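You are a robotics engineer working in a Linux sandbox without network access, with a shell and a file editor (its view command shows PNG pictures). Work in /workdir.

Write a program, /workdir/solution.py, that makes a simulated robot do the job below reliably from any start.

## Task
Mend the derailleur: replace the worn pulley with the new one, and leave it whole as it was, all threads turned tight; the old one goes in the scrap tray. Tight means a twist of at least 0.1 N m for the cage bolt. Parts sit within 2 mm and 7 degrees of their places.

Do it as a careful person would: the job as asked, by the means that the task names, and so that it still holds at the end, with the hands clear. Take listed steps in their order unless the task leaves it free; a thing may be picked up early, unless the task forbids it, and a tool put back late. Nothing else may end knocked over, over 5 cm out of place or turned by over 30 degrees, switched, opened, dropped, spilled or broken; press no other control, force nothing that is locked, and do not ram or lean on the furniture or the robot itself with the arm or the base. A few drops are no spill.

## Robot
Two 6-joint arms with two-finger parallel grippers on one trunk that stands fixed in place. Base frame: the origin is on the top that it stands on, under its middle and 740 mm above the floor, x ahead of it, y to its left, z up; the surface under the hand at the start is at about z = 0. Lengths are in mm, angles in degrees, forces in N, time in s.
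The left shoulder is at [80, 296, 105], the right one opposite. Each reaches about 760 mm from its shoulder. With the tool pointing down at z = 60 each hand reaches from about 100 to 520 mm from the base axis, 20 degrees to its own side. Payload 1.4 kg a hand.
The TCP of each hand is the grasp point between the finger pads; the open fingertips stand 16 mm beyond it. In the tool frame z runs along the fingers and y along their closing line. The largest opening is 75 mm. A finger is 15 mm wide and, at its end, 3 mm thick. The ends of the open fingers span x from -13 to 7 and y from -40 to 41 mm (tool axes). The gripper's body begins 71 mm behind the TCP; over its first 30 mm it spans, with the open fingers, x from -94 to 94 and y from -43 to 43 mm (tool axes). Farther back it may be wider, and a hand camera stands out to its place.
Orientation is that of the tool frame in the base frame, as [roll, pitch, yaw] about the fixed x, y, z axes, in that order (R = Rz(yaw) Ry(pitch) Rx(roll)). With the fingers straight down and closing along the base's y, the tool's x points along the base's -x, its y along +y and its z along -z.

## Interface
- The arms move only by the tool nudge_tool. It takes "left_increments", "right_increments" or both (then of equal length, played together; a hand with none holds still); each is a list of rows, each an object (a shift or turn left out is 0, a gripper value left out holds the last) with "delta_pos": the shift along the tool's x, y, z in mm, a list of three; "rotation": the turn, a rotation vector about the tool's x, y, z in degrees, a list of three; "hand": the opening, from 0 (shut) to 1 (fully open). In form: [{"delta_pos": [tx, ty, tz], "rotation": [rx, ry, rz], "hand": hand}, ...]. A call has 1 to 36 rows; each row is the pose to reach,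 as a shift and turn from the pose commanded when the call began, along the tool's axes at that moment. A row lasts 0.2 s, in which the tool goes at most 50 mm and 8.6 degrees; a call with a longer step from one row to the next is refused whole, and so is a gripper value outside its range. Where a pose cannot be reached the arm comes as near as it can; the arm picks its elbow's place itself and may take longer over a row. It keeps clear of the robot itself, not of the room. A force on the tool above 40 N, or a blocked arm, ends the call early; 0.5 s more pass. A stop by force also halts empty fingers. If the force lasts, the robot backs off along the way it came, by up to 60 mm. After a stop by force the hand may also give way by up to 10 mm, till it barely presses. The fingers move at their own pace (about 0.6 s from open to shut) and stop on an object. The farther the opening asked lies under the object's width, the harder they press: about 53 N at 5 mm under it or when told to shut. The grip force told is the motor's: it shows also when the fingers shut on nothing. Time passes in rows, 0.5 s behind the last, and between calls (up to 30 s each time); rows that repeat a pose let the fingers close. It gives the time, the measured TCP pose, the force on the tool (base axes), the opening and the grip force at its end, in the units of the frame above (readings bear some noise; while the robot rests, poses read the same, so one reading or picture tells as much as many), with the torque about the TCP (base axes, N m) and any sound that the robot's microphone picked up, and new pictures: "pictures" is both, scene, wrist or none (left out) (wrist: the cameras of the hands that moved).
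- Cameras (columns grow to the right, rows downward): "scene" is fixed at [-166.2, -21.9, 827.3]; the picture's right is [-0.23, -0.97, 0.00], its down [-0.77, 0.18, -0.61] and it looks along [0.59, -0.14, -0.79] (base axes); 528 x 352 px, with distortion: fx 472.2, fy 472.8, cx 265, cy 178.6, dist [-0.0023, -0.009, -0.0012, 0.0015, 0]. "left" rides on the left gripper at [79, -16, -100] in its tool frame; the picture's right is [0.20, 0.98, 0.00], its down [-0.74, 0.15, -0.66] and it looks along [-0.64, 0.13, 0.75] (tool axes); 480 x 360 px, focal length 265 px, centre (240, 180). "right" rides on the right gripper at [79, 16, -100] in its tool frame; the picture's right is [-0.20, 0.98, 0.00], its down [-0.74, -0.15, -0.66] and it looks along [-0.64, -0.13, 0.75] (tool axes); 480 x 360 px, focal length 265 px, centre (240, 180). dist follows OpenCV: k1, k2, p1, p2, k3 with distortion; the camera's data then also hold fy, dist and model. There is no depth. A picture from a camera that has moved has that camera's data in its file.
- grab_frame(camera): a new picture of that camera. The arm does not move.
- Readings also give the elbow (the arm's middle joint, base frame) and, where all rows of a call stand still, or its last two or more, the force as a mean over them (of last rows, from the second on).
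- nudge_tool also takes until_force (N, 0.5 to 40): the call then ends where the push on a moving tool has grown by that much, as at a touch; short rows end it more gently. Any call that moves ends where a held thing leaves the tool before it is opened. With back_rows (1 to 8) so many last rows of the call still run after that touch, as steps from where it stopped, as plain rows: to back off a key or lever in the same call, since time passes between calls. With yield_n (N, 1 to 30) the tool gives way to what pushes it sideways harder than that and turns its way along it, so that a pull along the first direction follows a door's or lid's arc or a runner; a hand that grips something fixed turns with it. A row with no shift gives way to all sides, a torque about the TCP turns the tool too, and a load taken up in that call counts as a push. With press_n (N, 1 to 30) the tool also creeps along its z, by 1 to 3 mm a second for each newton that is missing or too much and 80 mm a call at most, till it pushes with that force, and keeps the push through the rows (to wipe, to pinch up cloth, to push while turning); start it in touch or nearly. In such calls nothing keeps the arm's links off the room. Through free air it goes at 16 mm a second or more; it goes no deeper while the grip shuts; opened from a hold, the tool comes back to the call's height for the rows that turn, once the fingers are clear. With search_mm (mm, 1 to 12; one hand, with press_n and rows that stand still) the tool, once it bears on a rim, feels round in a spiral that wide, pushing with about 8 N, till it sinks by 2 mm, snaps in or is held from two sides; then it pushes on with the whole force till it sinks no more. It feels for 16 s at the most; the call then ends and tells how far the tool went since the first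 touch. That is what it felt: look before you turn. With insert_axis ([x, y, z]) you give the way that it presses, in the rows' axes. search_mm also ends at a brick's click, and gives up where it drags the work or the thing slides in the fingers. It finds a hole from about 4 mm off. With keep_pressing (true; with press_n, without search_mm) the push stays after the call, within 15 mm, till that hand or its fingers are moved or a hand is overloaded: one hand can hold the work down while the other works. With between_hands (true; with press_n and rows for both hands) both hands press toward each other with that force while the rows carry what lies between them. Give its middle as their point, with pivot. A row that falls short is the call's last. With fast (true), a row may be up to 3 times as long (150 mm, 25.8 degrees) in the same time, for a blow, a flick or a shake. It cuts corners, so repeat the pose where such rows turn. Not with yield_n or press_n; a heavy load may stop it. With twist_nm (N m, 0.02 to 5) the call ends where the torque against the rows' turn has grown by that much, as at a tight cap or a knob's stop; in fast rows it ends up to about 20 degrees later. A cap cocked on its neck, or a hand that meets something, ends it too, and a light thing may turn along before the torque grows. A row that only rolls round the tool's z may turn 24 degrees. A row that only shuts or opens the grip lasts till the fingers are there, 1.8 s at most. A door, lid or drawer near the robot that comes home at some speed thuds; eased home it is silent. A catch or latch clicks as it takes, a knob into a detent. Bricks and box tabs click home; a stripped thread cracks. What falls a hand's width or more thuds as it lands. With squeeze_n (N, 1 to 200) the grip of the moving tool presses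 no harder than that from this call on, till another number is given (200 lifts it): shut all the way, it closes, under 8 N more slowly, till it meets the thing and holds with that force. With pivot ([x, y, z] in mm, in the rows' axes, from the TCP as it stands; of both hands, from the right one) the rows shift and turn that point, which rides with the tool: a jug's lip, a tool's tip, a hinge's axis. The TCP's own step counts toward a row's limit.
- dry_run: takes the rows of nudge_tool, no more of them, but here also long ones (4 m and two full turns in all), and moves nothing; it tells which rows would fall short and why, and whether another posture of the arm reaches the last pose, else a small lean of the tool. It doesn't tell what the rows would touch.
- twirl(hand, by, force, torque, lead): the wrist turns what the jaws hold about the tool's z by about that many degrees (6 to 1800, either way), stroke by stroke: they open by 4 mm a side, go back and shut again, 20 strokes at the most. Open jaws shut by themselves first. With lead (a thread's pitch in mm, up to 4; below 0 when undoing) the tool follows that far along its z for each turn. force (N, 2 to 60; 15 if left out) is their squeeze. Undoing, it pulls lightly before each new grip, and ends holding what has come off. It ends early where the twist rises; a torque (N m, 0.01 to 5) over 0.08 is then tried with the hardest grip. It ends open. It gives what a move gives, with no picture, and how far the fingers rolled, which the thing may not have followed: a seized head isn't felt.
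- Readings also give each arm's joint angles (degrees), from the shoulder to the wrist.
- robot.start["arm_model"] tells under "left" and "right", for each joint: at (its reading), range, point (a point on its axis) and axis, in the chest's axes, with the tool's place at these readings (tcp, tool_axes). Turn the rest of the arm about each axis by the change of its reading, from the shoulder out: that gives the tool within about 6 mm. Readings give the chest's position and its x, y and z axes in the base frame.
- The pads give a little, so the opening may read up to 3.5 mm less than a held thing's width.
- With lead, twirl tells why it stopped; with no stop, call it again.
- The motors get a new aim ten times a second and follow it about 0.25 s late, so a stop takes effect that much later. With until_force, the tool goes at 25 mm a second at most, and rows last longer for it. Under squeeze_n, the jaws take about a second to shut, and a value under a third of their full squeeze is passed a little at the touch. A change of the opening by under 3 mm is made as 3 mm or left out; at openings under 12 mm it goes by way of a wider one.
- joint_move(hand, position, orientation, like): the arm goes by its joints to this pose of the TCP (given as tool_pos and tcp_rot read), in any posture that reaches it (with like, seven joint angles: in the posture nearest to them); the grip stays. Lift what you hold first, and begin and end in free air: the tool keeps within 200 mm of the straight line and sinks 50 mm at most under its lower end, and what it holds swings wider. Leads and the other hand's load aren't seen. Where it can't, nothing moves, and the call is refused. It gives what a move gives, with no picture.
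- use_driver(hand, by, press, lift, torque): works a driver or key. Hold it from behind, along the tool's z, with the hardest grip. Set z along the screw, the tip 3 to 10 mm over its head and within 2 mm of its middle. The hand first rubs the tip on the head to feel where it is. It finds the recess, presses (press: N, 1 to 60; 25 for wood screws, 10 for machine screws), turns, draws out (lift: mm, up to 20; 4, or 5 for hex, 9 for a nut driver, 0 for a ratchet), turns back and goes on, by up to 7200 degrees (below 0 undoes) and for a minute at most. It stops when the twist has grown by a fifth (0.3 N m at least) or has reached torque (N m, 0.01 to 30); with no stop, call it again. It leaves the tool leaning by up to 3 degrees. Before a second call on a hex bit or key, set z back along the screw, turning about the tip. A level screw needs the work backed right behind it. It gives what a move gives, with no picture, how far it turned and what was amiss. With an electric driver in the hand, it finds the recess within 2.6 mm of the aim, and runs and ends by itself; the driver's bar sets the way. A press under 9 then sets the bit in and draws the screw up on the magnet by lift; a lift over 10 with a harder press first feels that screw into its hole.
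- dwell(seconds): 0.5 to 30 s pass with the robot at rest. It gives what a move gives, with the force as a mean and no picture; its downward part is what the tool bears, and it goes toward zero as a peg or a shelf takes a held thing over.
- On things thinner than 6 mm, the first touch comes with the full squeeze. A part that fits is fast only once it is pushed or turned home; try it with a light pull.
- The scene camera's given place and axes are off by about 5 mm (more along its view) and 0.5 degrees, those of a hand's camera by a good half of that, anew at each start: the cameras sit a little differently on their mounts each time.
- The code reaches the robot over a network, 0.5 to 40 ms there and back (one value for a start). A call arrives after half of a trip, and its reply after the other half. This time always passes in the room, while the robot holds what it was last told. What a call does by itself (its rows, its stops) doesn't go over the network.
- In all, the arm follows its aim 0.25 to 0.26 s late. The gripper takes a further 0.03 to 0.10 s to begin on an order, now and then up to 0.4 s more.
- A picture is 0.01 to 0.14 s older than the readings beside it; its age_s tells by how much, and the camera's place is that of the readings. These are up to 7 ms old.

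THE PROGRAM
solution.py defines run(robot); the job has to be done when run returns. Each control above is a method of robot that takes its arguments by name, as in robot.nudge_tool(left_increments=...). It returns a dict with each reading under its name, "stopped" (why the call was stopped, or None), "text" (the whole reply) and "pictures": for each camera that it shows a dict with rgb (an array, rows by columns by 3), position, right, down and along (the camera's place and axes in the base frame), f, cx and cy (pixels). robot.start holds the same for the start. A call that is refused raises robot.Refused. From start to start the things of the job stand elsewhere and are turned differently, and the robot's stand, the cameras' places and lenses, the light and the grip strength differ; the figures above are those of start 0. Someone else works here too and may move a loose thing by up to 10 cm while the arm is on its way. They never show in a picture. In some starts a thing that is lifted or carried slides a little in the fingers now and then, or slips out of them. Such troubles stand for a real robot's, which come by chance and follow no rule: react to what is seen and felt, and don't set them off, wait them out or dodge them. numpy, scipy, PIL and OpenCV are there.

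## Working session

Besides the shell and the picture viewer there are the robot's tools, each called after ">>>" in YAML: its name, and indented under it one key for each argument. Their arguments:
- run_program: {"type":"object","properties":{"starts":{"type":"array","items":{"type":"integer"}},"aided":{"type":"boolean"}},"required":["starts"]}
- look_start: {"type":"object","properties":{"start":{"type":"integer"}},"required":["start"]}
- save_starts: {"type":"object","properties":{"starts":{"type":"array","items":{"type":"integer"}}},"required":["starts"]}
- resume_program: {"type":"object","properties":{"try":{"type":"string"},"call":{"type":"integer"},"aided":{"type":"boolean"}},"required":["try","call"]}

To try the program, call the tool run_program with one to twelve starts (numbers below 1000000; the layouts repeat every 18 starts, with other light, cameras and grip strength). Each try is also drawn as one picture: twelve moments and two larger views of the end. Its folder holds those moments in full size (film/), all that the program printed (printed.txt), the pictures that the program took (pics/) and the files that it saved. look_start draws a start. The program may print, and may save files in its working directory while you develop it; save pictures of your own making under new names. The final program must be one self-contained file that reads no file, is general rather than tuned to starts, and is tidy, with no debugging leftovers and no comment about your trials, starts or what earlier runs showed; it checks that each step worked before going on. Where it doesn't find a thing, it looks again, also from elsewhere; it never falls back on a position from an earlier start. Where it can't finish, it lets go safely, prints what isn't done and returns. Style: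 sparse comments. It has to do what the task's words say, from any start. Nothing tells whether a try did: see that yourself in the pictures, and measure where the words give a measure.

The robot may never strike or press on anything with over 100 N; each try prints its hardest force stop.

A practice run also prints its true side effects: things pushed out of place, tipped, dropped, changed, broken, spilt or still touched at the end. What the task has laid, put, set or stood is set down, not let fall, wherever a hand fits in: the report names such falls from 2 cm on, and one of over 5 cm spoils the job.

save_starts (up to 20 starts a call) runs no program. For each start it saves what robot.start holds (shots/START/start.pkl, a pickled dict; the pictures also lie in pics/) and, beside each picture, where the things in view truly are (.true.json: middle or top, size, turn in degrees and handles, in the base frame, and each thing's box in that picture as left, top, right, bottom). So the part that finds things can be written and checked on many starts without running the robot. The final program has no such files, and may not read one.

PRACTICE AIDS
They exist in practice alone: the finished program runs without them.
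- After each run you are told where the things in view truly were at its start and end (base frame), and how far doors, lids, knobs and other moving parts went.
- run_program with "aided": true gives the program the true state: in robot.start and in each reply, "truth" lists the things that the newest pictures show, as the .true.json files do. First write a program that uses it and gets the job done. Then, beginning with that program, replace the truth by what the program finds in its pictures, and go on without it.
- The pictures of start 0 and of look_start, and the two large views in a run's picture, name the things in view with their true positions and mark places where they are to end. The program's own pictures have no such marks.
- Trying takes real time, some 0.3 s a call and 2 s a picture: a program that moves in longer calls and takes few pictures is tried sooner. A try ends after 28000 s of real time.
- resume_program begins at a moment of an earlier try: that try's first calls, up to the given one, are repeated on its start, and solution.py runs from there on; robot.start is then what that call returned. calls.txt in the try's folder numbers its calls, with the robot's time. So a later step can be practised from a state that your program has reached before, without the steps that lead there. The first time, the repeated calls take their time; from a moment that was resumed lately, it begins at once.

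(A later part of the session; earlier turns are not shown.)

View /workdir/tmp/m.png

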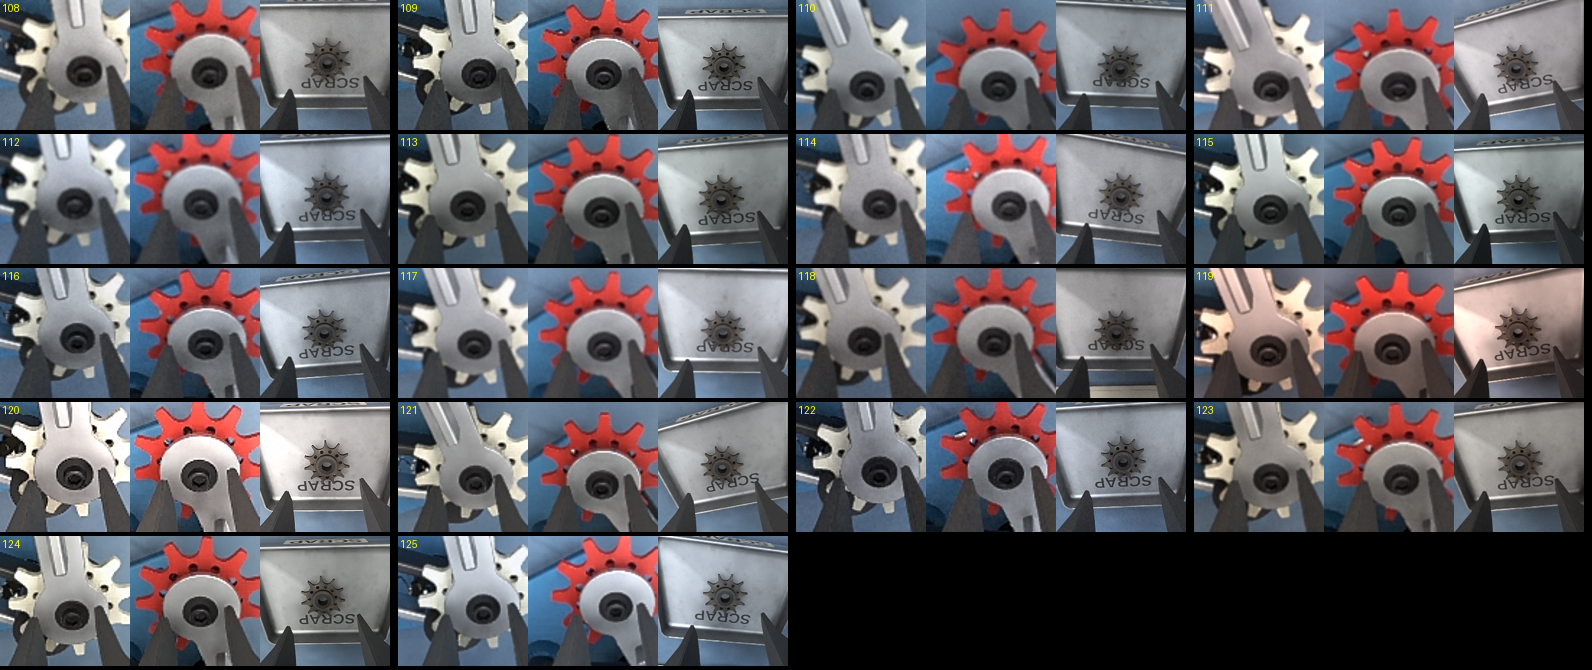

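>>> run_program:
  starts: [204017,731559,88342,465208,950771,317896]

```text
start 204017: the program ran to its end; ended at 1032 s after 810 calls; force stops 0; side effects: none; picture: runs/078_start204017/film.png
truly, at the start (base frame, mm): guide pulley middle [341.0, -203.0, 67.0], turned -45.0 degrees; new pulley middle [493.0, -222.0, 5.0], turned 134.0 degrees; cage plate middle [366.0, -228.0, 80.0], turned -45.0 degrees; cage bolt middle [341.0, -202.0, 75.0], turned -45.0 degrees; cage bolt middle [392.0, -253.0, 75.0], turned -45.0 degrees; worn pulley middle [392.0, -254.0, 67.0], turned -45.0 degrees; scrap tray top [225.0, -30.0, 4.0], turned -45.0 degrees; derailleur parts board middle [604.0, -381.0, 26.0], turned -29.0 degrees; hex driver middle [685.0, -380.0, 84.0], turned -29.0 degrees; derailleur leaflet middle [512.0, 65.0, 133.0], turned -30.0 degrees; scrap tray middle [225.0, -30.0, 13.0], turned -45.0 degrees
truly, at the end (base frame, mm): guide pulley middle [341.0, -203.0, 67.0], turned -45.0 degrees; new pulley middle [391.0, -253.0, 67.0], turned 138.0 degrees; cage plate middle [366.0, -228.0, 80.0], turned -45.0 degrees; cage bolt middle [341.0, -202.0, 75.0], turned -161.0 degrees; cage bolt middle [392.0, -253.0, 75.0], turned -120.0 degrees; worn pulley middle [228.0, -32.0, 9.0], turned 15.0 degrees; scrap tray top [225.0, -30.0, 4.0], turned -45.0 degrees; derailleur leaflet middle [512.0, 65.0, 133.0], turned -30.0 degrees; scrap tray middle [225.0, -30.0, 13.0], turned -45.0 degrees; derailleur parts board middle [604.0, -381.0, 26.0], turned -29.0 degrees
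A cage bolt holds a twist of 0.17 N m.
A cage bolt holds a twist of 0.15 N m.

start 731559: the program ran to its end; ended at 985 s after 786 calls; force stops 0; side effects: none; picture: runs/078_start731559/film.png
truly, at the start (base frame, mm): guide pulley middle [341.0, -273.0, 67.0], turned -45.0 degrees; new pulley middle [492.0, -462.0, 16.0], turned -62.0 degrees; cage plate middle [366.0, -298.0, 80.0], turned -45.0 degrees; cage bolt middle [341.0, -273.0, 75.0], turned -45.0 degrees; cage bolt middle [392.0, -324.0, 75.0], turned -45.0 degrees; worn pulley middle [392.0, -324.0, 67.0], turned -45.0 degrees; scrap tray top [225.0, -100.0, 4.0], turned -45.0 degrees; derailleur parts board middle [618.0, -437.0, 26.0], turned -30.0 degrees; scrap tray middle [225.0, -100.0, 13.0], turned -45.0 degrees; derailleur leaflet middle [566.0, -1.0, 133.0], turned -52.0 degrees
truly, at the end (base frame, mm): guide pulley middle [341.0, -273.0, 67.0], turned -45.0 degrees; new pulley middle [391.0, -324.0, 67.0], turned -111.0 degrees; cage plate middle [367.0, -299.0, 80.0], turned -45.0 degrees; cage bolt middle [341.0, -273.0, 75.0], turned 88.0 degrees; cage bolt middle [392.0, -324.0, 75.0], turned -148.0 degrees; worn pulley middle [230.0, -105.0, 9.0], turned 22.0 degrees; scrap tray top [225.0, -100.0, 4.0], turned -45.0 degrees; derailleur leaflet middle [566.0, -1.0, 133.0], turned -52.0 degrees; scrap tray middle [225.0, -100.0, 13.0], turned -45.0 degrees; derailleur parts board middle [618.0, -437.0, 26.0], turned -30.0 degrees
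A cage bolt holds a twist of 0.17 N m.
A cage bolt holds a twist of 0.19 N m.

start 88342: the program ran to its end; ended at 1037 s after 819 calls; force stops 0; side effects: none; picture: runs/078_start88342/film.png
truly, at the start (base frame, mm): guide pulley middle [341.0, -203.0, 67.0], turned -45.0 degrees; new pulley middle [559.0, -167.0, 5.0], turned -99.0 degrees; cage plate middle [366.0, -228.0, 80.0], turned -45.0 degrees; cage bolt middle [341.0, -202.0, 75.0], turned -45.0 degrees; cage bolt middle [392.0, -253.0, 75.0], turned -45.0 degrees; worn pulley middle [392.0, -254.0, 67.0], turned -45.0 degrees; scrap tray top [225.0, -30.0, 4.0], turned -45.0 degrees; derailleur parts board middle [608.0, -396.0, 26.0], turned -28.0 degrees; hex driver middle [688.0, -393.0, 84.0], turned -28.0 degrees; scrap tray middle [225.0, -30.0, 13.0], turned -45.0 degrees; derailleur leaflet middle [641.0, -33.0, 133.0], turned -44.0 degrees
truly, at the end (base frame, mm): guide pulley middle [341.0, -203.0, 67.0], turned -45.0 degrees; new pulley middle [391.0, -253.0, 67.0], turned 139.0 degrees; cage plate middle [366.0, -228.0, 80.0], turned -46.0 degrees; cage bolt middle [341.0, -202.0, 75.0], turned 32.0 degrees; cage bolt middle [392.0, -253.0, 75.0], turned -136.0 degrees; worn pulley middle [224.0, -31.0, 9.0], turned 14.0 degrees; scrap tray top [225.0, -30.0, 4.0], turned -45.0 degrees; scrap tray middle [225.0, -30.0, 13.0], turned -45.0 degrees; derailleur leaflet middle [641.0, -33.0, 133.0], turned -44.0 degrees; derailleur parts board middle [608.0, -396.0, 26.0], turned -28.0 degrees
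A cage bolt holds a twist of 0.18 N m.
A cage bolt holds a twist of 0.17 N m.

start 465208: the program ran to its end; ended at 1001 s after 796 calls; force stops 0; side effects: none; picture: runs/078_start465208/film.png
truly, at the start (base frame, mm): guide pulley middle [341.0, -203.0, 67.0], turned -45.0 degrees; new pulley middle [559.0, -167.0, 5.0], turned -99.0 degrees; cage plate middle [366.0, -228.0, 80.0], turned -45.0 degrees; cage bolt middle [341.0, -202.0, 75.0], turned -45.0 degrees; cage bolt middle [392.0, -253.0, 75.0], turned -45.0 degrees; worn pulley middle [392.0, -254.0, 67.0], turned -45.0 degrees; scrap tray top [225.0, -30.0, 4.0], turned -45.0 degrees; derailleur parts board middle [608.0, -396.0, 26.0], turned -28.0 degrees; hex driver middle [688.0, -393.0, 84.0], turned -28.0 degrees; scrap tray middle [225.0, -30.0, 13.0], turned -45.0 degrees; derailleur leaflet middle [641.0, -33.0, 133.0], turned -44.0 degrees
truly, at the end (base frame, mm): guide pulley middle [341.0, -203.0, 67.0], turned -45.0 degrees; new pulley middle [391.0, -253.0, 67.0], turned 140.0 degrees; cage plate middle [366.0, -228.0, 80.0], turned -45.0 degrees; cage bolt middle [341.0, -202.0, 75.0], turned -106.0 degrees; cage bolt middle [392.0, -253.0, 75.0], turned -135.0 degrees; worn pulley middle [224.0, -29.0, 9.0], turned 15.0 degrees; scrap tray top [225.0, -30.0, 4.0], turned -45.0 degrees; scrap tray middle [225.0, -30.0, 13.0], turned -45.0 degrees; derailleur leaflet middle [641.0, -33.0, 133.0], turned -44.0 degrees; derailleur parts board middle [608.0, -396.0, 26.0], turned -28.0 degrees
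A cage bolt holds a twist of 0.17 N m.
A cage bolt holds a twist of 0.18 N m.

start 950771: the program ran to its end; ended at 845 s after 742 calls; force stops 0; side effects: none; picture: runs/078_start950771/film.png
truly, at the start (base frame, mm): guide pulley middle [377.0, -238.0, 67.0], turned -45.0 degrees; new pulley middle [647.0, -302.0, 5.0], turned -53.0 degrees; cage plate middle [402.0, -263.0, 80.0], turned -45.0 degrees; cage bolt middle [376.0, -238.0, 75.0], turned -45.0 degrees; cage bolt middle [427.0, -288.0, 75.0], turned -45.0 degrees; worn pulley middle [427.0, -289.0, 67.0], turned -45.0 degrees; scrap tray top [260.0, -65.0, 4.0], turned -45.0 degrees; derailleur parts board middle [592.0, -471.0, 26.0], turned -21.0 degrees; scrap tray middle [260.0, -65.0, 13.0], turned -45.0 degrees; derailleur leaflet middle [564.0, 9.0, 133.0], turned -51.0 degrees
truly, at the end (base frame, mm): guide pulley middle [377.0, -238.0, 67.0], turned -46.0 degrees; new pulley middle [690.0, -213.0, 5.0], turned -49.0 degrees; cage plate middle [311.0, -420.0, 7.0], turned -30.0 degrees; cage bolt middle [280.0, -402.0, 7.0], turned -118.0 degrees; cage bolt middle [343.0, -438.0, 7.0], turned -86.0 degrees; worn pulley middle [265.0, -67.0, 9.0], turned 24.0 degrees; scrap tray top [260.0, -65.0, 4.0], turned -45.0 degrees; scrap tray middle [260.0, -65.0, 13.0], turned -45.0 degrees; derailleur leaflet middle [564.0, 9.0, 133.0], turned -51.0 degrees; derailleur parts board middle [592.0, -471.0, 26.0], turned -21.0 degrees
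Setback: the new pulley isn't where it was.
Setback: the hand can't get at the new pulley.
Setback: the hand can't get at the new pulley.
Setback: the hand can't get at the new pulley.
Setback: the hand can't get at the new pulley.
Setback: the hand can't get at the new pulley.
Setback: the hand can't get at the new pulley.
Not done: fitting the new pulley, putting the cage plate back, running the second cage bolt in, running the first cage bolt in, tightening the first cage bolt, tightening the second cage bolt.

start 317896: the program ran to its end; ended at 1022 s after 814 calls; force stops 0; side effects: none; picture: runs/078_start317896/film.png
truly, at the start (base frame, mm): guide pulley middle [341.0, -203.0, 67.0], turned -45.0 degrees; new pulley middle [559.0, -167.0, 5.0], turned -99.0 degrees; cage plate middle [366.0, -228.0, 80.0], turned -45.0 degrees; cage bolt middle [341.0, -202.0, 75.0], turned -45.0 degrees; cage bolt middle [392.0, -253.0, 75.0], turned -45.0 degrees; worn pulley middle [392.0, -254.0, 67.0], turned -45.0 degrees; scrap tray top [225.0, -30.0, 4.0], turned -45.0 degrees; derailleur parts board middle [608.0, -396.0, 26.0], turned -28.0 degrees; hex driver middle [688.0, -393.0, 84.0], turned -28.0 degrees; scrap tray middle [225.0, -30.0, 13.0], turned -45.0 degrees; derailleur leaflet middle [641.0, -33.0, 133.0], turned -44.0 degrees
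truly, at the end (base frame, mm): guide pulley middle [341.0, -202.0, 67.0], turned -44.0 degrees; new pulley middle [391.0, -253.0, 67.0], turned 139.0 degrees; cage plate middle [366.0, -228.0, 80.0], turned -45.0 degrees; cage bolt middle [341.0, -202.0, 75.0], turned -125.0 degrees; cage bolt middle [392.0, -253.0, 75.0], turned -139.0 degrees; worn pulley middle [228.0, -29.0, 9.0], turned 17.0 degrees; scrap tray top [225.0, -30.0, 4.0], turned -45.0 degrees; scrap tray middle [225.0, -30.0, 13.0], turned -45.0 degrees; derailleur leaflet middle [641.0, -33.0, 133.0], turned -44.0 degrees; derailleur parts board middle [608.0, -396.0, 26.0], turned -28.0 degrees
A cage bolt holds a twist of 0.18 N m.
A cage bolt holds a twist of 0.17 N m.
```

>>> run_program:
  starts: [642113,15430,879064,523987,268455,399722]

```text
start 642113: the program ran to its end; ended at 1002 s after 797 calls; force stops 0; side effects: none; picture: runs/079_start642113/film.png
truly, at the start (base frame, mm): guide pulley middle [306.0, -238.0, 67.0], turned -45.0 degrees; new pulley middle [409.0, -255.0, 7.0], turned 2.0 degrees; cage plate middle [331.0, -263.0, 80.0], turned -45.0 degrees; cage bolt middle [305.0, -238.0, 75.0], turned -45.0 degrees; cage bolt middle [356.0, -288.0, 75.0], turned -45.0 degrees; worn pulley middle [357.0, -289.0, 67.0], turned -45.0 degrees; scrap tray top [190.0, -65.0, 4.0], turned -45.0 degrees; derailleur parts board middle [574.0, -433.0, 26.0], turned -21.0 degrees; derailleur leaflet middle [472.0, -16.0, 133.0], turned -43.0 degrees; hex driver middle [653.0, -420.0, 84.0], turned -21.0 degrees; scrap tray middle [190.0, -65.0, 13.0], turned -45.0 degrees
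truly, at the end (base frame, mm): guide pulley middle [306.0, -238.0, 67.0], turned -45.0 degrees; new pulley middle [357.0, -288.0, 67.0], turned -1.0 degrees; cage plate middle [331.0, -263.0, 80.0], turned -46.0 degrees; cage bolt middle [305.0, -238.0, 75.0], turned -153.0 degrees; cage bolt middle [356.0, -288.0, 75.0], turned 174.0 degrees; worn pulley middle [188.0, -66.0, 9.0], turned 31.0 degrees; scrap tray top [190.0, -65.0, 4.0], turned -45.0 degrees; derailleur leaflet middle [472.0, -16.0, 133.0], turned -43.0 degrees; scrap tray middle [190.0, -65.0, 13.0], turned -45.0 degrees; derailleur parts board middle [574.0, -433.0, 26.0], turned -21.0 degrees; hex driver middle [653.0, -420.0, 84.0], turned -21.0 degrees
A cage bolt holds a twist of 0.19 N m.
A cage bolt holds a twist of 0.17 N m.

start 15430: the program ran to its end; ended at 1076 s after 880 calls; force stops 0; side effects: none; picture: runs/079_start15430/film.png
truly, at the start (base frame, mm): guide pulley middle [341.0, -203.0, 67.0], turned -45.0 degrees; new pulley middle [604.0, -416.0, 17.0], turned -34.0 degrees; cage plate middle [366.0, -228.0, 80.0], turned -45.0 degrees; cage bolt middle [392.0, -253.0, 75.0], turned -45.0 degrees; worn pulley middle [392.0, -254.0, 67.0], turned -45.0 degrees; scrap tray top [225.0, -30.0, 4.0], turned -45.0 degrees; derailleur parts board middle [550.0, -446.0, 26.0], turned -81.0 degrees; hex driver middle [600.0, -509.0, 84.0], turned -81.0 degrees; scrap tray middle [225.0, -30.0, 13.0], turned -45.0 degrees; derailleur leaflet middle [602.0, 13.0, 133.0], turned -39.0 degrees
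truly, at the end (base frame, mm): guide pulley middle [341.0, -203.0, 67.0], turned -45.0 degrees; new pulley middle [392.0, -253.0, 67.0], turned 7.0 degrees; cage plate middle [366.0, -228.0, 80.0], turned -45.0 degrees; worn pulley middle [227.0, -28.0, 9.0], turned 13.0 degrees; scrap tray top [225.0, -30.0, 4.0], turned -45.0 degrees; scrap tray middle [225.0, -30.0, 13.0], turned -45.0 degrees; derailleur parts board middle [550.0, -446.0, 26.0], turned -81.0 degrees; hex driver middle [600.0, -509.0, 84.0], turned -81.0 degrees; derailleur leaflet middle [602.0, 13.0, 133.0], turned -39.0 degrees
A cage bolt holds a twist of 0.15 N m.
A cage bolt holds a twist of 0.17 N m.

start 879064: the program ran to its end; ended at 1037 s after 835 calls; force stops 0; side effects: none; picture: runs/079_start879064/film.png
truly, at the start (base frame, mm): guide pulley middle [341.0, -203.0, 67.0], turned -45.0 degrees; new pulley middle [559.0, -167.0, 5.0], turned -99.0 degrees; cage plate middle [366.0, -228.0, 80.0], turned -45.0 degrees; cage bolt middle [341.0, -202.0, 75.0], turned -45.0 degrees; cage bolt middle [392.0, -253.0, 75.0], turned -45.0 degrees; worn pulley middle [392.0, -254.0, 67.0], turned -45.0 degrees; scrap tray top [225.0, -30.0, 4.0], turned -45.0 degrees; derailleur parts board middle [608.0, -396.0, 26.0], turned -28.0 degrees; hex driver middle [688.0, -393.0, 84.0], turned -28.0 degrees; scrap tray middle [225.0, -30.0, 13.0], turned -45.0 degrees; derailleur leaflet middle [641.0, -33.0, 133.0], turned -44.0 degrees
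truly, at the end (base frame, mm): guide pulley middle [341.0, -203.0, 67.0], turned -45.0 degrees; new pulley middle [391.0, -253.0, 67.0], turned 140.0 degrees; cage plate middle [366.0, -228.0, 80.0], turned -45.0 degrees; cage bolt middle [341.0, -202.0, 75.0], turned -133.0 degrees; cage bolt middle [392.0, -253.0, 75.0], turned -138.0 degrees; worn pulley middle [227.0, -34.0, 9.0], turned 14.0 degrees; scrap tray top [225.0, -30.0, 4.0], turned -45.0 degrees; scrap tray middle [225.0, -30.0, 13.0], turned -45.0 degrees; derailleur leaflet middle [641.0, -33.0, 133.0], turned -44.0 degrees; derailleur parts board middle [608.0, -396.0, 26.0], turned -28.0 degrees
A cage bolt holds a twist of 0.19 N m.
A cage bolt holds a twist of 0.17 N m.

start 523987: the program ran to its end; ended at 1077 s after 845 calls; force stops 0; side effects: none; picture: runs/079_start523987/film.png
truly, at the start (base frame, mm): guide pulley middle [341.0, -203.0, 67.0], turned -45.0 degrees; new pulley middle [395.0, -304.0, 5.0], turned -155.0 degrees; cage plate middle [366.0, -228.0, 80.0], turned -45.0 degrees; cage bolt middle [341.0, -202.0, 75.0], turned -45.0 degrees; cage bolt middle [392.0, -253.0, 75.0], turned -45.0 degrees; worn pulley middle [392.0, -254.0, 67.0], turned -45.0 degrees; scrap tray top [225.0, -30.0, 4.0], turned -45.0 degrees; derailleur parts board middle [637.0, -373.0, 26.0], turned -58.0 degrees; scrap tray middle [225.0, -30.0, 13.0], turned -45.0 degrees; derailleur leaflet middle [580.0, 29.0, 133.0], turned -39.0 degrees
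truly, at the end (base frame, mm): guide pulley middle [341.0, -203.0, 67.0], turned -45.0 degrees; new pulley middle [391.0, -253.0, 67.0], turned -98.0 degrees; cage plate middle [366.0, -227.0, 80.0], turned -45.0 degrees; cage bolt middle [341.0, -202.0, 75.0], turned -139.0 degrees; cage bolt middle [392.0, -253.0, 75.0], turned 30.0 degrees; worn pulley middle [227.0, -33.0, 9.0], turned 15.0 degrees; scrap tray top [225.0, -30.0, 4.0], turned -45.0 degrees; scrap tray middle [225.0, -30.0, 13.0], turned -45.0 degrees; derailleur leaflet middle [580.0, 29.0, 133.0], turned -39.0 degrees; derailleur parts board middle [637.0, -373.0, 26.0], turned -58.0 degrees
A cage bolt holds a twist of 0.17 N m.
A cage bolt holds a twist of 0.17 N m.

start 268455: the program ran to its end; ended at 1107 s after 893 calls; force stops 0; side effects: none; picture: runs/079_start268455/film.png
truly, at the start (base frame, mm): guide pulley middle [341.0, -273.0, 67.0], turned -45.0 degrees; new pulley middle [492.0, -462.0, 16.0], turned -62.0 degrees; cage plate middle [366.0, -298.0, 80.0], turned -45.0 degrees; cage bolt middle [341.0, -273.0, 75.0], turned -45.0 degrees; cage bolt middle [392.0, -324.0, 75.0], turned -45.0 degrees; worn pulley middle [392.0, -324.0, 67.0], turned -45.0 degrees; derailleur parts board middle [618.0, -437.0, 26.0], turned -30.0 degrees; scrap tray middle [225.0, -100.0, 13.0], turned -45.0 degrees; hex driver middle [698.0, -438.0, 84.0], turned -30.0 degrees; derailleur leaflet middle [566.0, -1.0, 133.0], turned -52.0 degrees
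truly, at the end (base frame, mm): guide pulley middle [341.0, -273.0, 67.0], turned -45.0 degrees; new pulley middle [392.0, -324.0, 67.0], turned -112.0 degrees; cage plate middle [366.0, -299.0, 80.0], turned -45.0 degrees; cage bolt middle [341.0, -273.0, 75.0], turned -140.0 degrees; cage bolt middle [392.0, -324.0, 75.0], turned -158.0 degrees; worn pulley middle [227.0, -104.0, 9.0], turned 18.0 degrees; scrap tray top [225.0, -100.0, 4.0], turned -45.0 degrees; derailleur leaflet middle [566.0, -1.0, 133.0], turned -52.0 degrees; scrap tray middle [225.0, -100.0, 13.0], turned -45.0 degrees; derailleur parts board middle [618.0, -437.0, 26.0], turned -30.0 degrees
Setback: the new pulley is not seen home on its post.
A cage bolt holds a twist of 0.17 N m.
A cage bolt holds a twist of 0.17 N m.

start 399722: the program ran to its end; ended at 1035 s after 831 calls; force stops 0; side effects: none; picture: runs/079_start399722/film.png
truly, at the start (base frame, mm): guide pulley middle [341.0, -203.0, 67.0], turned -45.0 degrees; new pulley middle [296.0, -323.0, 5.0], turned 93.0 degrees; cage plate middle [366.0, -228.0, 80.0], turned -45.0 degrees; cage bolt middle [341.0, -202.0, 75.0], turned -45.0 degrees; cage bolt middle [392.0, -253.0, 75.0], turned -45.0 degrees; worn pulley middle [392.0, -254.0, 67.0], turned -45.0 degrees; scrap tray top [225.0, -30.0, 4.0], turned -45.0 degrees; derailleur parts board middle [454.0, -421.0, 26.0], turned -46.0 degrees; hex driver middle [531.0, -443.0, 84.0], turned -46.0 degrees; scrap tray middle [225.0, -30.0, 13.0], turned -45.0 degrees; derailleur leaflet middle [649.0, -27.0, 133.0], turned -37.0 degrees
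truly, at the end (base frame, mm): guide pulley middle [341.0, -202.0, 67.0], turned -42.0 degrees; new pulley middle [391.0, -253.0, 67.0], turned 116.0 degrees; cage plate middle [366.0, -227.0, 80.0], turned -45.0 degrees; cage bolt middle [341.0, -202.0, 75.0], turned -156.0 degrees; cage bolt middle [392.0, -253.0, 75.0], turned -124.0 degrees; worn pulley middle [226.0, -29.0, 9.0], turned 17.0 degrees; scrap tray top [225.0, -30.0, 4.0], turned -45.0 degrees; derailleur parts board middle [454.0, -421.0, 26.0], turned -46.0 degrees; hex driver middle [531.0, -443.0, 84.0], turned -46.0 degrees; scrap tray middle [225.0, -30.0, 13.0], turned -45.0 degrees; derailleur leaflet middle [649.0, -27.0, 133.0], turned -37.0 degrees
A cage bolt holds a twist of 0.17 N m.
A cage bolt holds a twist of 0.17 N m.
```

```bash
cd /workdir && ls && cmp solution.py old/final_075.py && echo same && ls runs 2>/dev/null | tail -20
```

```text
__pycache__
build.py
config.py
dev.py
edges.py
mk.sh
mont.py
off.py
old
pics
pv.py
runs
shots
solution.py
src
start0
sub.py
sv.py
t1.py
t2.py
t3.py
t4.py
t5.py
tmp
tr.sh
same
076_start118
076_start119
077_start120
077_start121
077_start122
077_start123
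077_start124
077_start125
078_start204017
078_start317896
078_start465208
078_start731559
078_start88342
078_start950771
079_start15430
079_start268455
079_start399722
079_start523987
079_start642113
079_start879064
```

```bash
cd /workdir && cat src/e_job.py
```

```text
# ---------------------------------------------------------------- looking and moving about

NEAR_VIEWS = [(h, 225, 150, 0) for h in (55, 27, 0, -27)]
FAR_VIEWS = [(h, 330, 210, 20) for h in (-26, -9, 8, 25)]
MORE_VIEWS = [(h, 280, 150, 5) for h in (45, 15, -15, -45)] + [(h, 160, 155, 0) for h in (-35, 0, 35)]
ALL_VIEWS = NEAR_VIEWS + FAR_VIEWS + MORE_VIEWS
POST = Pose([SPAN, 0, PULLEY_Z])
HIGH = 105.0


def spun(pose, angles):
    return [pose @ Pose(R=spin(angle)) for angle in angles]


def level(pose):
    return Pose(pose.p, spin(heading(pose.R[:, 0])))


def fit_part(picture, edges, guesses, sigmas, search, least=20, share=0.6, camera=None):
    """The pose of a part that agrees best with a picture, or None."""
    view, best = (camera or picture.camera).inverse(), None
    for guess in guesses:
        shown = edges if camera else edges[~picture.hidden(guess(edges.points))]
        if len(shown.points) < least:
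            continue
        fit = Fit(lambda x: [(picture, shown, view @ guess.plus(x), ())], spread(*sigmas), search)
        if fit.count() >= least and fit.share() > share:
            least, best = fit.count() + 1, guess.plus(fit.x)
    return best


class Bench:
    """What the hand knows of its surroundings, and how it gets about in them."""

    def __init__(self, robot):
        self.arm = Arm(robot)
        self.frame = self.table = self.bare = self.leaflet = self.tray = None
        self.columns, self.slid = [], False
        self.on_post, self.plate_on = WORN.placed(POST @ Pose(R=spin(180))), True

    def outline(self):
        edges, cover = STAND + GUIDE.placed(Pose([0, 0, PULLEY_Z], spin(180))), list(STAND_COVER)
        if self.on_post:
            cover.append((64, (SPAN, 0), (SPAN, 0), 25))
        edges += self.on_post or INNER
        if self.plate_on:
            edges += PLATE.placed(PLATE_SEAT)
            cover += moved_cover(PLATE_COVER, PLATE_SEAT) + [(HEAD_Z, (x, 0), (x, 0), 4.3) for x in (0, SPAN)]
        return edges, cover

    def picture(self, fresh_grip=False):
        """Takes a picture; a load is measured in it, as it may have slid, and then masked."""
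        arm, picture = self.arm, self.arm.picture()
        if self.frame:
            picture.cover = moved_cover(self.outline()[1], self.frame)
        if arm.load:
            seen = arm.load.in_hand(picture, arm.held, arm.mount)
            moved = seen is None or (abs(seen.minus(arm.held)) > [0.9, 0.9, 1.5, 2.5, 2.5, 2.5]).any()
            self.slid = not fresh_grip and (self.slid or moved)
            if seen and (fresh_grip or moved):
                arm.held = seen
            picture.block(arm.mount.inverse()(arm.held(arm.load.edges.points)))
        return picture

    def look(self, search=4):
        """Takes a picture and corrects the hand's pose by the derailleur, if enough of that shows."""
        arm, picture = self.arm, self.picture()
        edges, cover = self.outline()
        arm.slack = np.zeros(6)
        prior = arm.pose
        fit = Fit(lambda x: [(picture, edges, (prior.plus(x) @ arm.mount).inverse() @ self.frame, cover)],
                  4 * arm.uncertainty(), search, (5, 4, 3, 2, 1.5, 1.5) if search > 8 else (3, 2, 1.5, 1.5))
        if fit.count() > 24 and fit.share() > 0.5:
            if fit.count() > 50:
                arm.learn(prior.plus(fit.x), 4 * fit.covariance)
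            arm.believe(prior.plus(fit.x))
        picture.camera = arm.pose @ arm.mount
        return picture

    def servo(self, goal):
        self.arm.move(goal)
        self.arm.settle(goal)
        return self.look()

    def at(self, x, y, z, yaw):
        return self.frame @ Pose([x, y, z], down(yaw))

    def outlook(self, bearing, radius, z, lean=0):
        return Pose(self.arm.chain.foot + spin(bearing) @ [radius, 0, z], spin(bearing) @ turn([0, -lean, 0]) @ down(0))

    def outward(self):
        """The heading, in the derailleur's frame, that points away from the arm's foot."""
        return heading(self.frame.R.T @ (self.frame(PLATE_SEAT.p) - self.arm.chain.foot))

    def views(self, outlooks):
        for outlook in outlooks:
            self.arm.travel(self.outlook(*outlook), OPEN)
            yield self.look(8) if self.frame else self.picture()

    def views_around(self, pose):
        """Pictures from over a pose, then of the whole table, the nearest first."""
        self.leave()
        away = (pose.p - self.arm.chain.foot)[:2]
        over = heading(away), np.clip(np.linalg.norm(away), 200, 330), 135
        rest = sorted(ALL_VIEWS, key=lambda view: np.linalg.norm(self.outlook(*view)([-40, 0, view[2]]) - pose.p))
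        return self.views([over] + rest)

    def calibrate_camera(self):
        arm, start = self.arm, self.arm.robot.start
        pictures = [Picture(start['pictures']['right'], start['right_width'])]
        for width in (20, 40, 10):
            arm.travel(self.outlook(width - 15, 290, 140), width)
            arm.fingers(width)
            pictures.append(Picture(arm.robot.grab_frame(camera='right')['pictures']['right'], arm.width))
            arm.mount, share = find_mount(pictures)
            if share > 0.7:
                return
        raise Trouble("the fingers can't be made out in the hand's camera")

    def find_derailleur(self):
        edges, cover = self.outline()
        outlooks = [(h, r, 140) for r in (225, 305, 265) for h in (10, -10, 30)] + ALL_VIEWS
        for picture in chain([self.picture()], self.views(outlooks)):
            for plate in plate_candidates(picture, PLATE_Z):
                for guess in spun(plate, (0, 180)):
                    view = picture.camera.inverse()
                    fit = Fit(lambda x: [(picture, edges, view @ guess.plus(x) @ PLATE_SEAT.inverse(), cover)],
                              spread([2, 2, 6], [3, 3, 2]), 0, (6, 5, 4, 3, 2, 1.5))
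                    if fit.count() > 80 and fit.share() > 0.6:
                        seen = guess.plus(fit.x)
                        self.frame = level(seen).at_height(PLATE_Z) @ PLATE_SEAT.inverse()
                        hand = self.frame @ PLATE_SEAT @ seen.inverse() @ self.arm.pose
                        self.arm.learn(hand, spread([2] * 3, [1] * 3))
                        return
        raise Trouble("the derailleur wasn't found")

    def calibrate_arm(self):
        out = self.outward()
        for ahead, yaw, lean in ((0, 0, 0), (10, -55, 0), (0, 0, 22), (10, 40, 0), (20, 80, 0)):
            tips = self.frame @ PLATE_SEAT @ Pose([0, 0, HIGH + 5 - PLATE_Z], spin(out + yaw))
            self.arm.travel(tips @ Pose([ahead, 0, 0], turn([0, -lean, 0]) @ down(0)), 45)
            self.look(12)

    def survey(self):
        pictures = list(self.views(NEAR_VIEWS + FAR_VIEWS))
        self.table = Table(pictures, self.arm.chain.foot)
        self.bare = self.table.surface(pictures) > 0
        self.leaflet, self.tray = self.table.leaflet(pictures), self.table.tray(pictures)
        driver = self.table.driver(pictures)
        self.columns = [] if driver is None else [(157, driver, driver, 22)]
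        return pictures

    def gap(self, points, floor):
        """The least distance of points from the things that stand higher than floor."""
        solids = STAND_SOLIDS + [(73, (SPAN, 0), (SPAN, 0), 26)] * bool(self.on_post) \
            + [(RIB_Z, (0, 0), (SPAN, 0), 15)] * self.plate_on
        gaps = [np.maximum(off_line(points, a, b) - radius, points[:, 2] - top).min()
                for top, a, b, radius in moved_cover(solids, self.frame) + self.columns if top > floor]
        if self.leaflet:
            local = self.leaflet.inverse()(points)
            outside = abs(local[:, 0]) - LEAFLET_SIZE[0] / 2, local[:, 2] - LEAFLET_SIZE[1], local @ LEAFLET_FACE
            gaps.append(np.max(outside, 0).min() - 10)
        return min(gaps, default=np.inf)

    def backed(self, goal, by):
        """Drawn back along the fingers, and leant outward about the goal as far as it takes to be reached."""
        across = spin(heading(goal.p - self.arm.chain.foot))[:, 1]
        for lean in range(0, 48, 4):
            pose = Pose(goal.p, turn(-lean * across) @ goal.R) @ Pose([0, 0, -by])
            if self.arm.room(pose) > 3:
                break
        return pose

    def way_to(self, goal):
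        """From a gate high over the table by way of a perch down to the goal."""
        perch, foot = self.backed(goal, 115), self.arm.chain.foot
        radius = min(300, np.linalg.norm((perch.p - foot)[:2]))
        gate = Pose(self.outlook(heading(perch.p - foot), radius, 125).p, down(heading(-perch.R[:, 0])))
        return [gate, perch, self.backed(goal, 45), goal]

    def plan(self, options, width):
        """Of options given as pose and cost, the way to the best that can be reached."""
        hand, roomy = hand_points(width), 14
        points = np.vstack([hand, self.arm.held(self.arm.load.edges.points)]) if self.arm.load else hand
        rim = arc([0, 0, 0], 24, 12, RED, 'rim').points
        cover = moved_cover(self.outline()[1], self.frame)
        ground = np.where(cv2.erode(np.uint8(self.bare), np.ones((7, 7))), 0, 36)
        floor = options[0][0].p[2] + 12

        def clearance(pose):
            body = pose(hand[hand[:, 2] < -60])
            over_table = (body[:, 2] - self.table.grid.lookup(ground, body)).min() - 5
            return min(roomy, self.gap(pose(points), floor), over_table)

        ranked = []
        for goal, cost in options:
            hidden = covered(goal.p + rim, (goal @ Pose([0, 0, -25]) @ self.arm.mount).p, cover).mean()
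            cost += 8 * hidden + abs(wrap(heading(-goal.R[:, 0]) - heading(goal.p - self.arm.chain.foot))) / 60
            if clearance(goal) > 1:
                ranked.append((clearance(goal) - cost, cost, goal))
        best, chosen = -np.inf, None
        for bound, cost, goal in sorted(ranked, key=lambda entry: -entry[0]):
            if bound > best and self.arm.room(goal) > 2:
                way, cost = self.way_to(goal), cost + max(0, 10 - self.arm.room(goal)) / 2
                gap = min(clearance(pose) for a, b in zip(way, way[1:]) for pose in line(a, b, 5))
                if gap > 1 and gap - cost > best and min(map(self.arm.room, way)) > 1:
                    best, chosen = gap - cost, way
        return chosen

    def go_to_perch(self, way, width=None):
        gate, perch = way[:2]
        if np.linalg.norm(self.arm.pose.p - perch.p) > 60:
            self.leave()
            self.arm.travel(gate, width)
        self.arm.travel(perch, width)

    def leave(self):
        """Draws the hand back and up to where it can travel freely."""
        arm = self.arm
        if arm.pose.p[2] < HIGH - 5:
            start = arm.pose
            for by in (45, 115):
                if arm.pose.p[2] < HIGH - 5:
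                    arm.move(self.backed(start, min(by, (HIGH + 5 - start.p[2]) / abs(start.R[2, 2]))), pace=12)
        away = arm.pose.p - arm.chain.foot
        if np.linalg.norm(away[:2]) > 370 or arm.pose.tilt > 10 and arm.pose.p[2] < 150:
            place = self.outlook(heading(away), min(300, np.linalg.norm(away[:2])), 125).p
            arm.travel(Pose(place, down(heading(-arm.pose.R[:, 0]))))

    def free_spot(self, near, radius):
        """A bare patch of table, within easy reach and just looked at."""
        grid = self.table.grid
        for _ in range(4):
            room = cv2.distanceTransform(np.uint8(self.bare), cv2.DIST_L2, 5) * grid.pitch
            for _, a, b, r in moved_cover(STAND_SOLIDS + [(73, (SPAN, 0), (SPAN, 0), 26)], self.frame):
                room = np.minimum(room, off_line(grid.xy, a, b) - r)
            usable = (room > radius + 15) & (self.table.radius > 200) & (self.table.radius < 380)
            if not usable.any():
                break
            spot = grid.peak(np.where(usable, -np.linalg.norm(grid.xy - near[:2], axis=2), -1e6))[1]
            away = spot - self.arm.chain.foot[:2]
            self.leave()
            picture, = self.views([(heading(away), min(300, np.linalg.norm(away) + 10), 140)])
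            patch = self.table.hues(picture, 0)[2] & (np.linalg.norm(grid.xy - spot, axis=2) < radius + 5)
            taken = patch & (self.table.surface([picture]) <= 0)
            if taken.sum() < 12:
                return Pose([*spot, 0])
            self.bare &= ~taken
        raise Trouble('there is no free patch of table')
```

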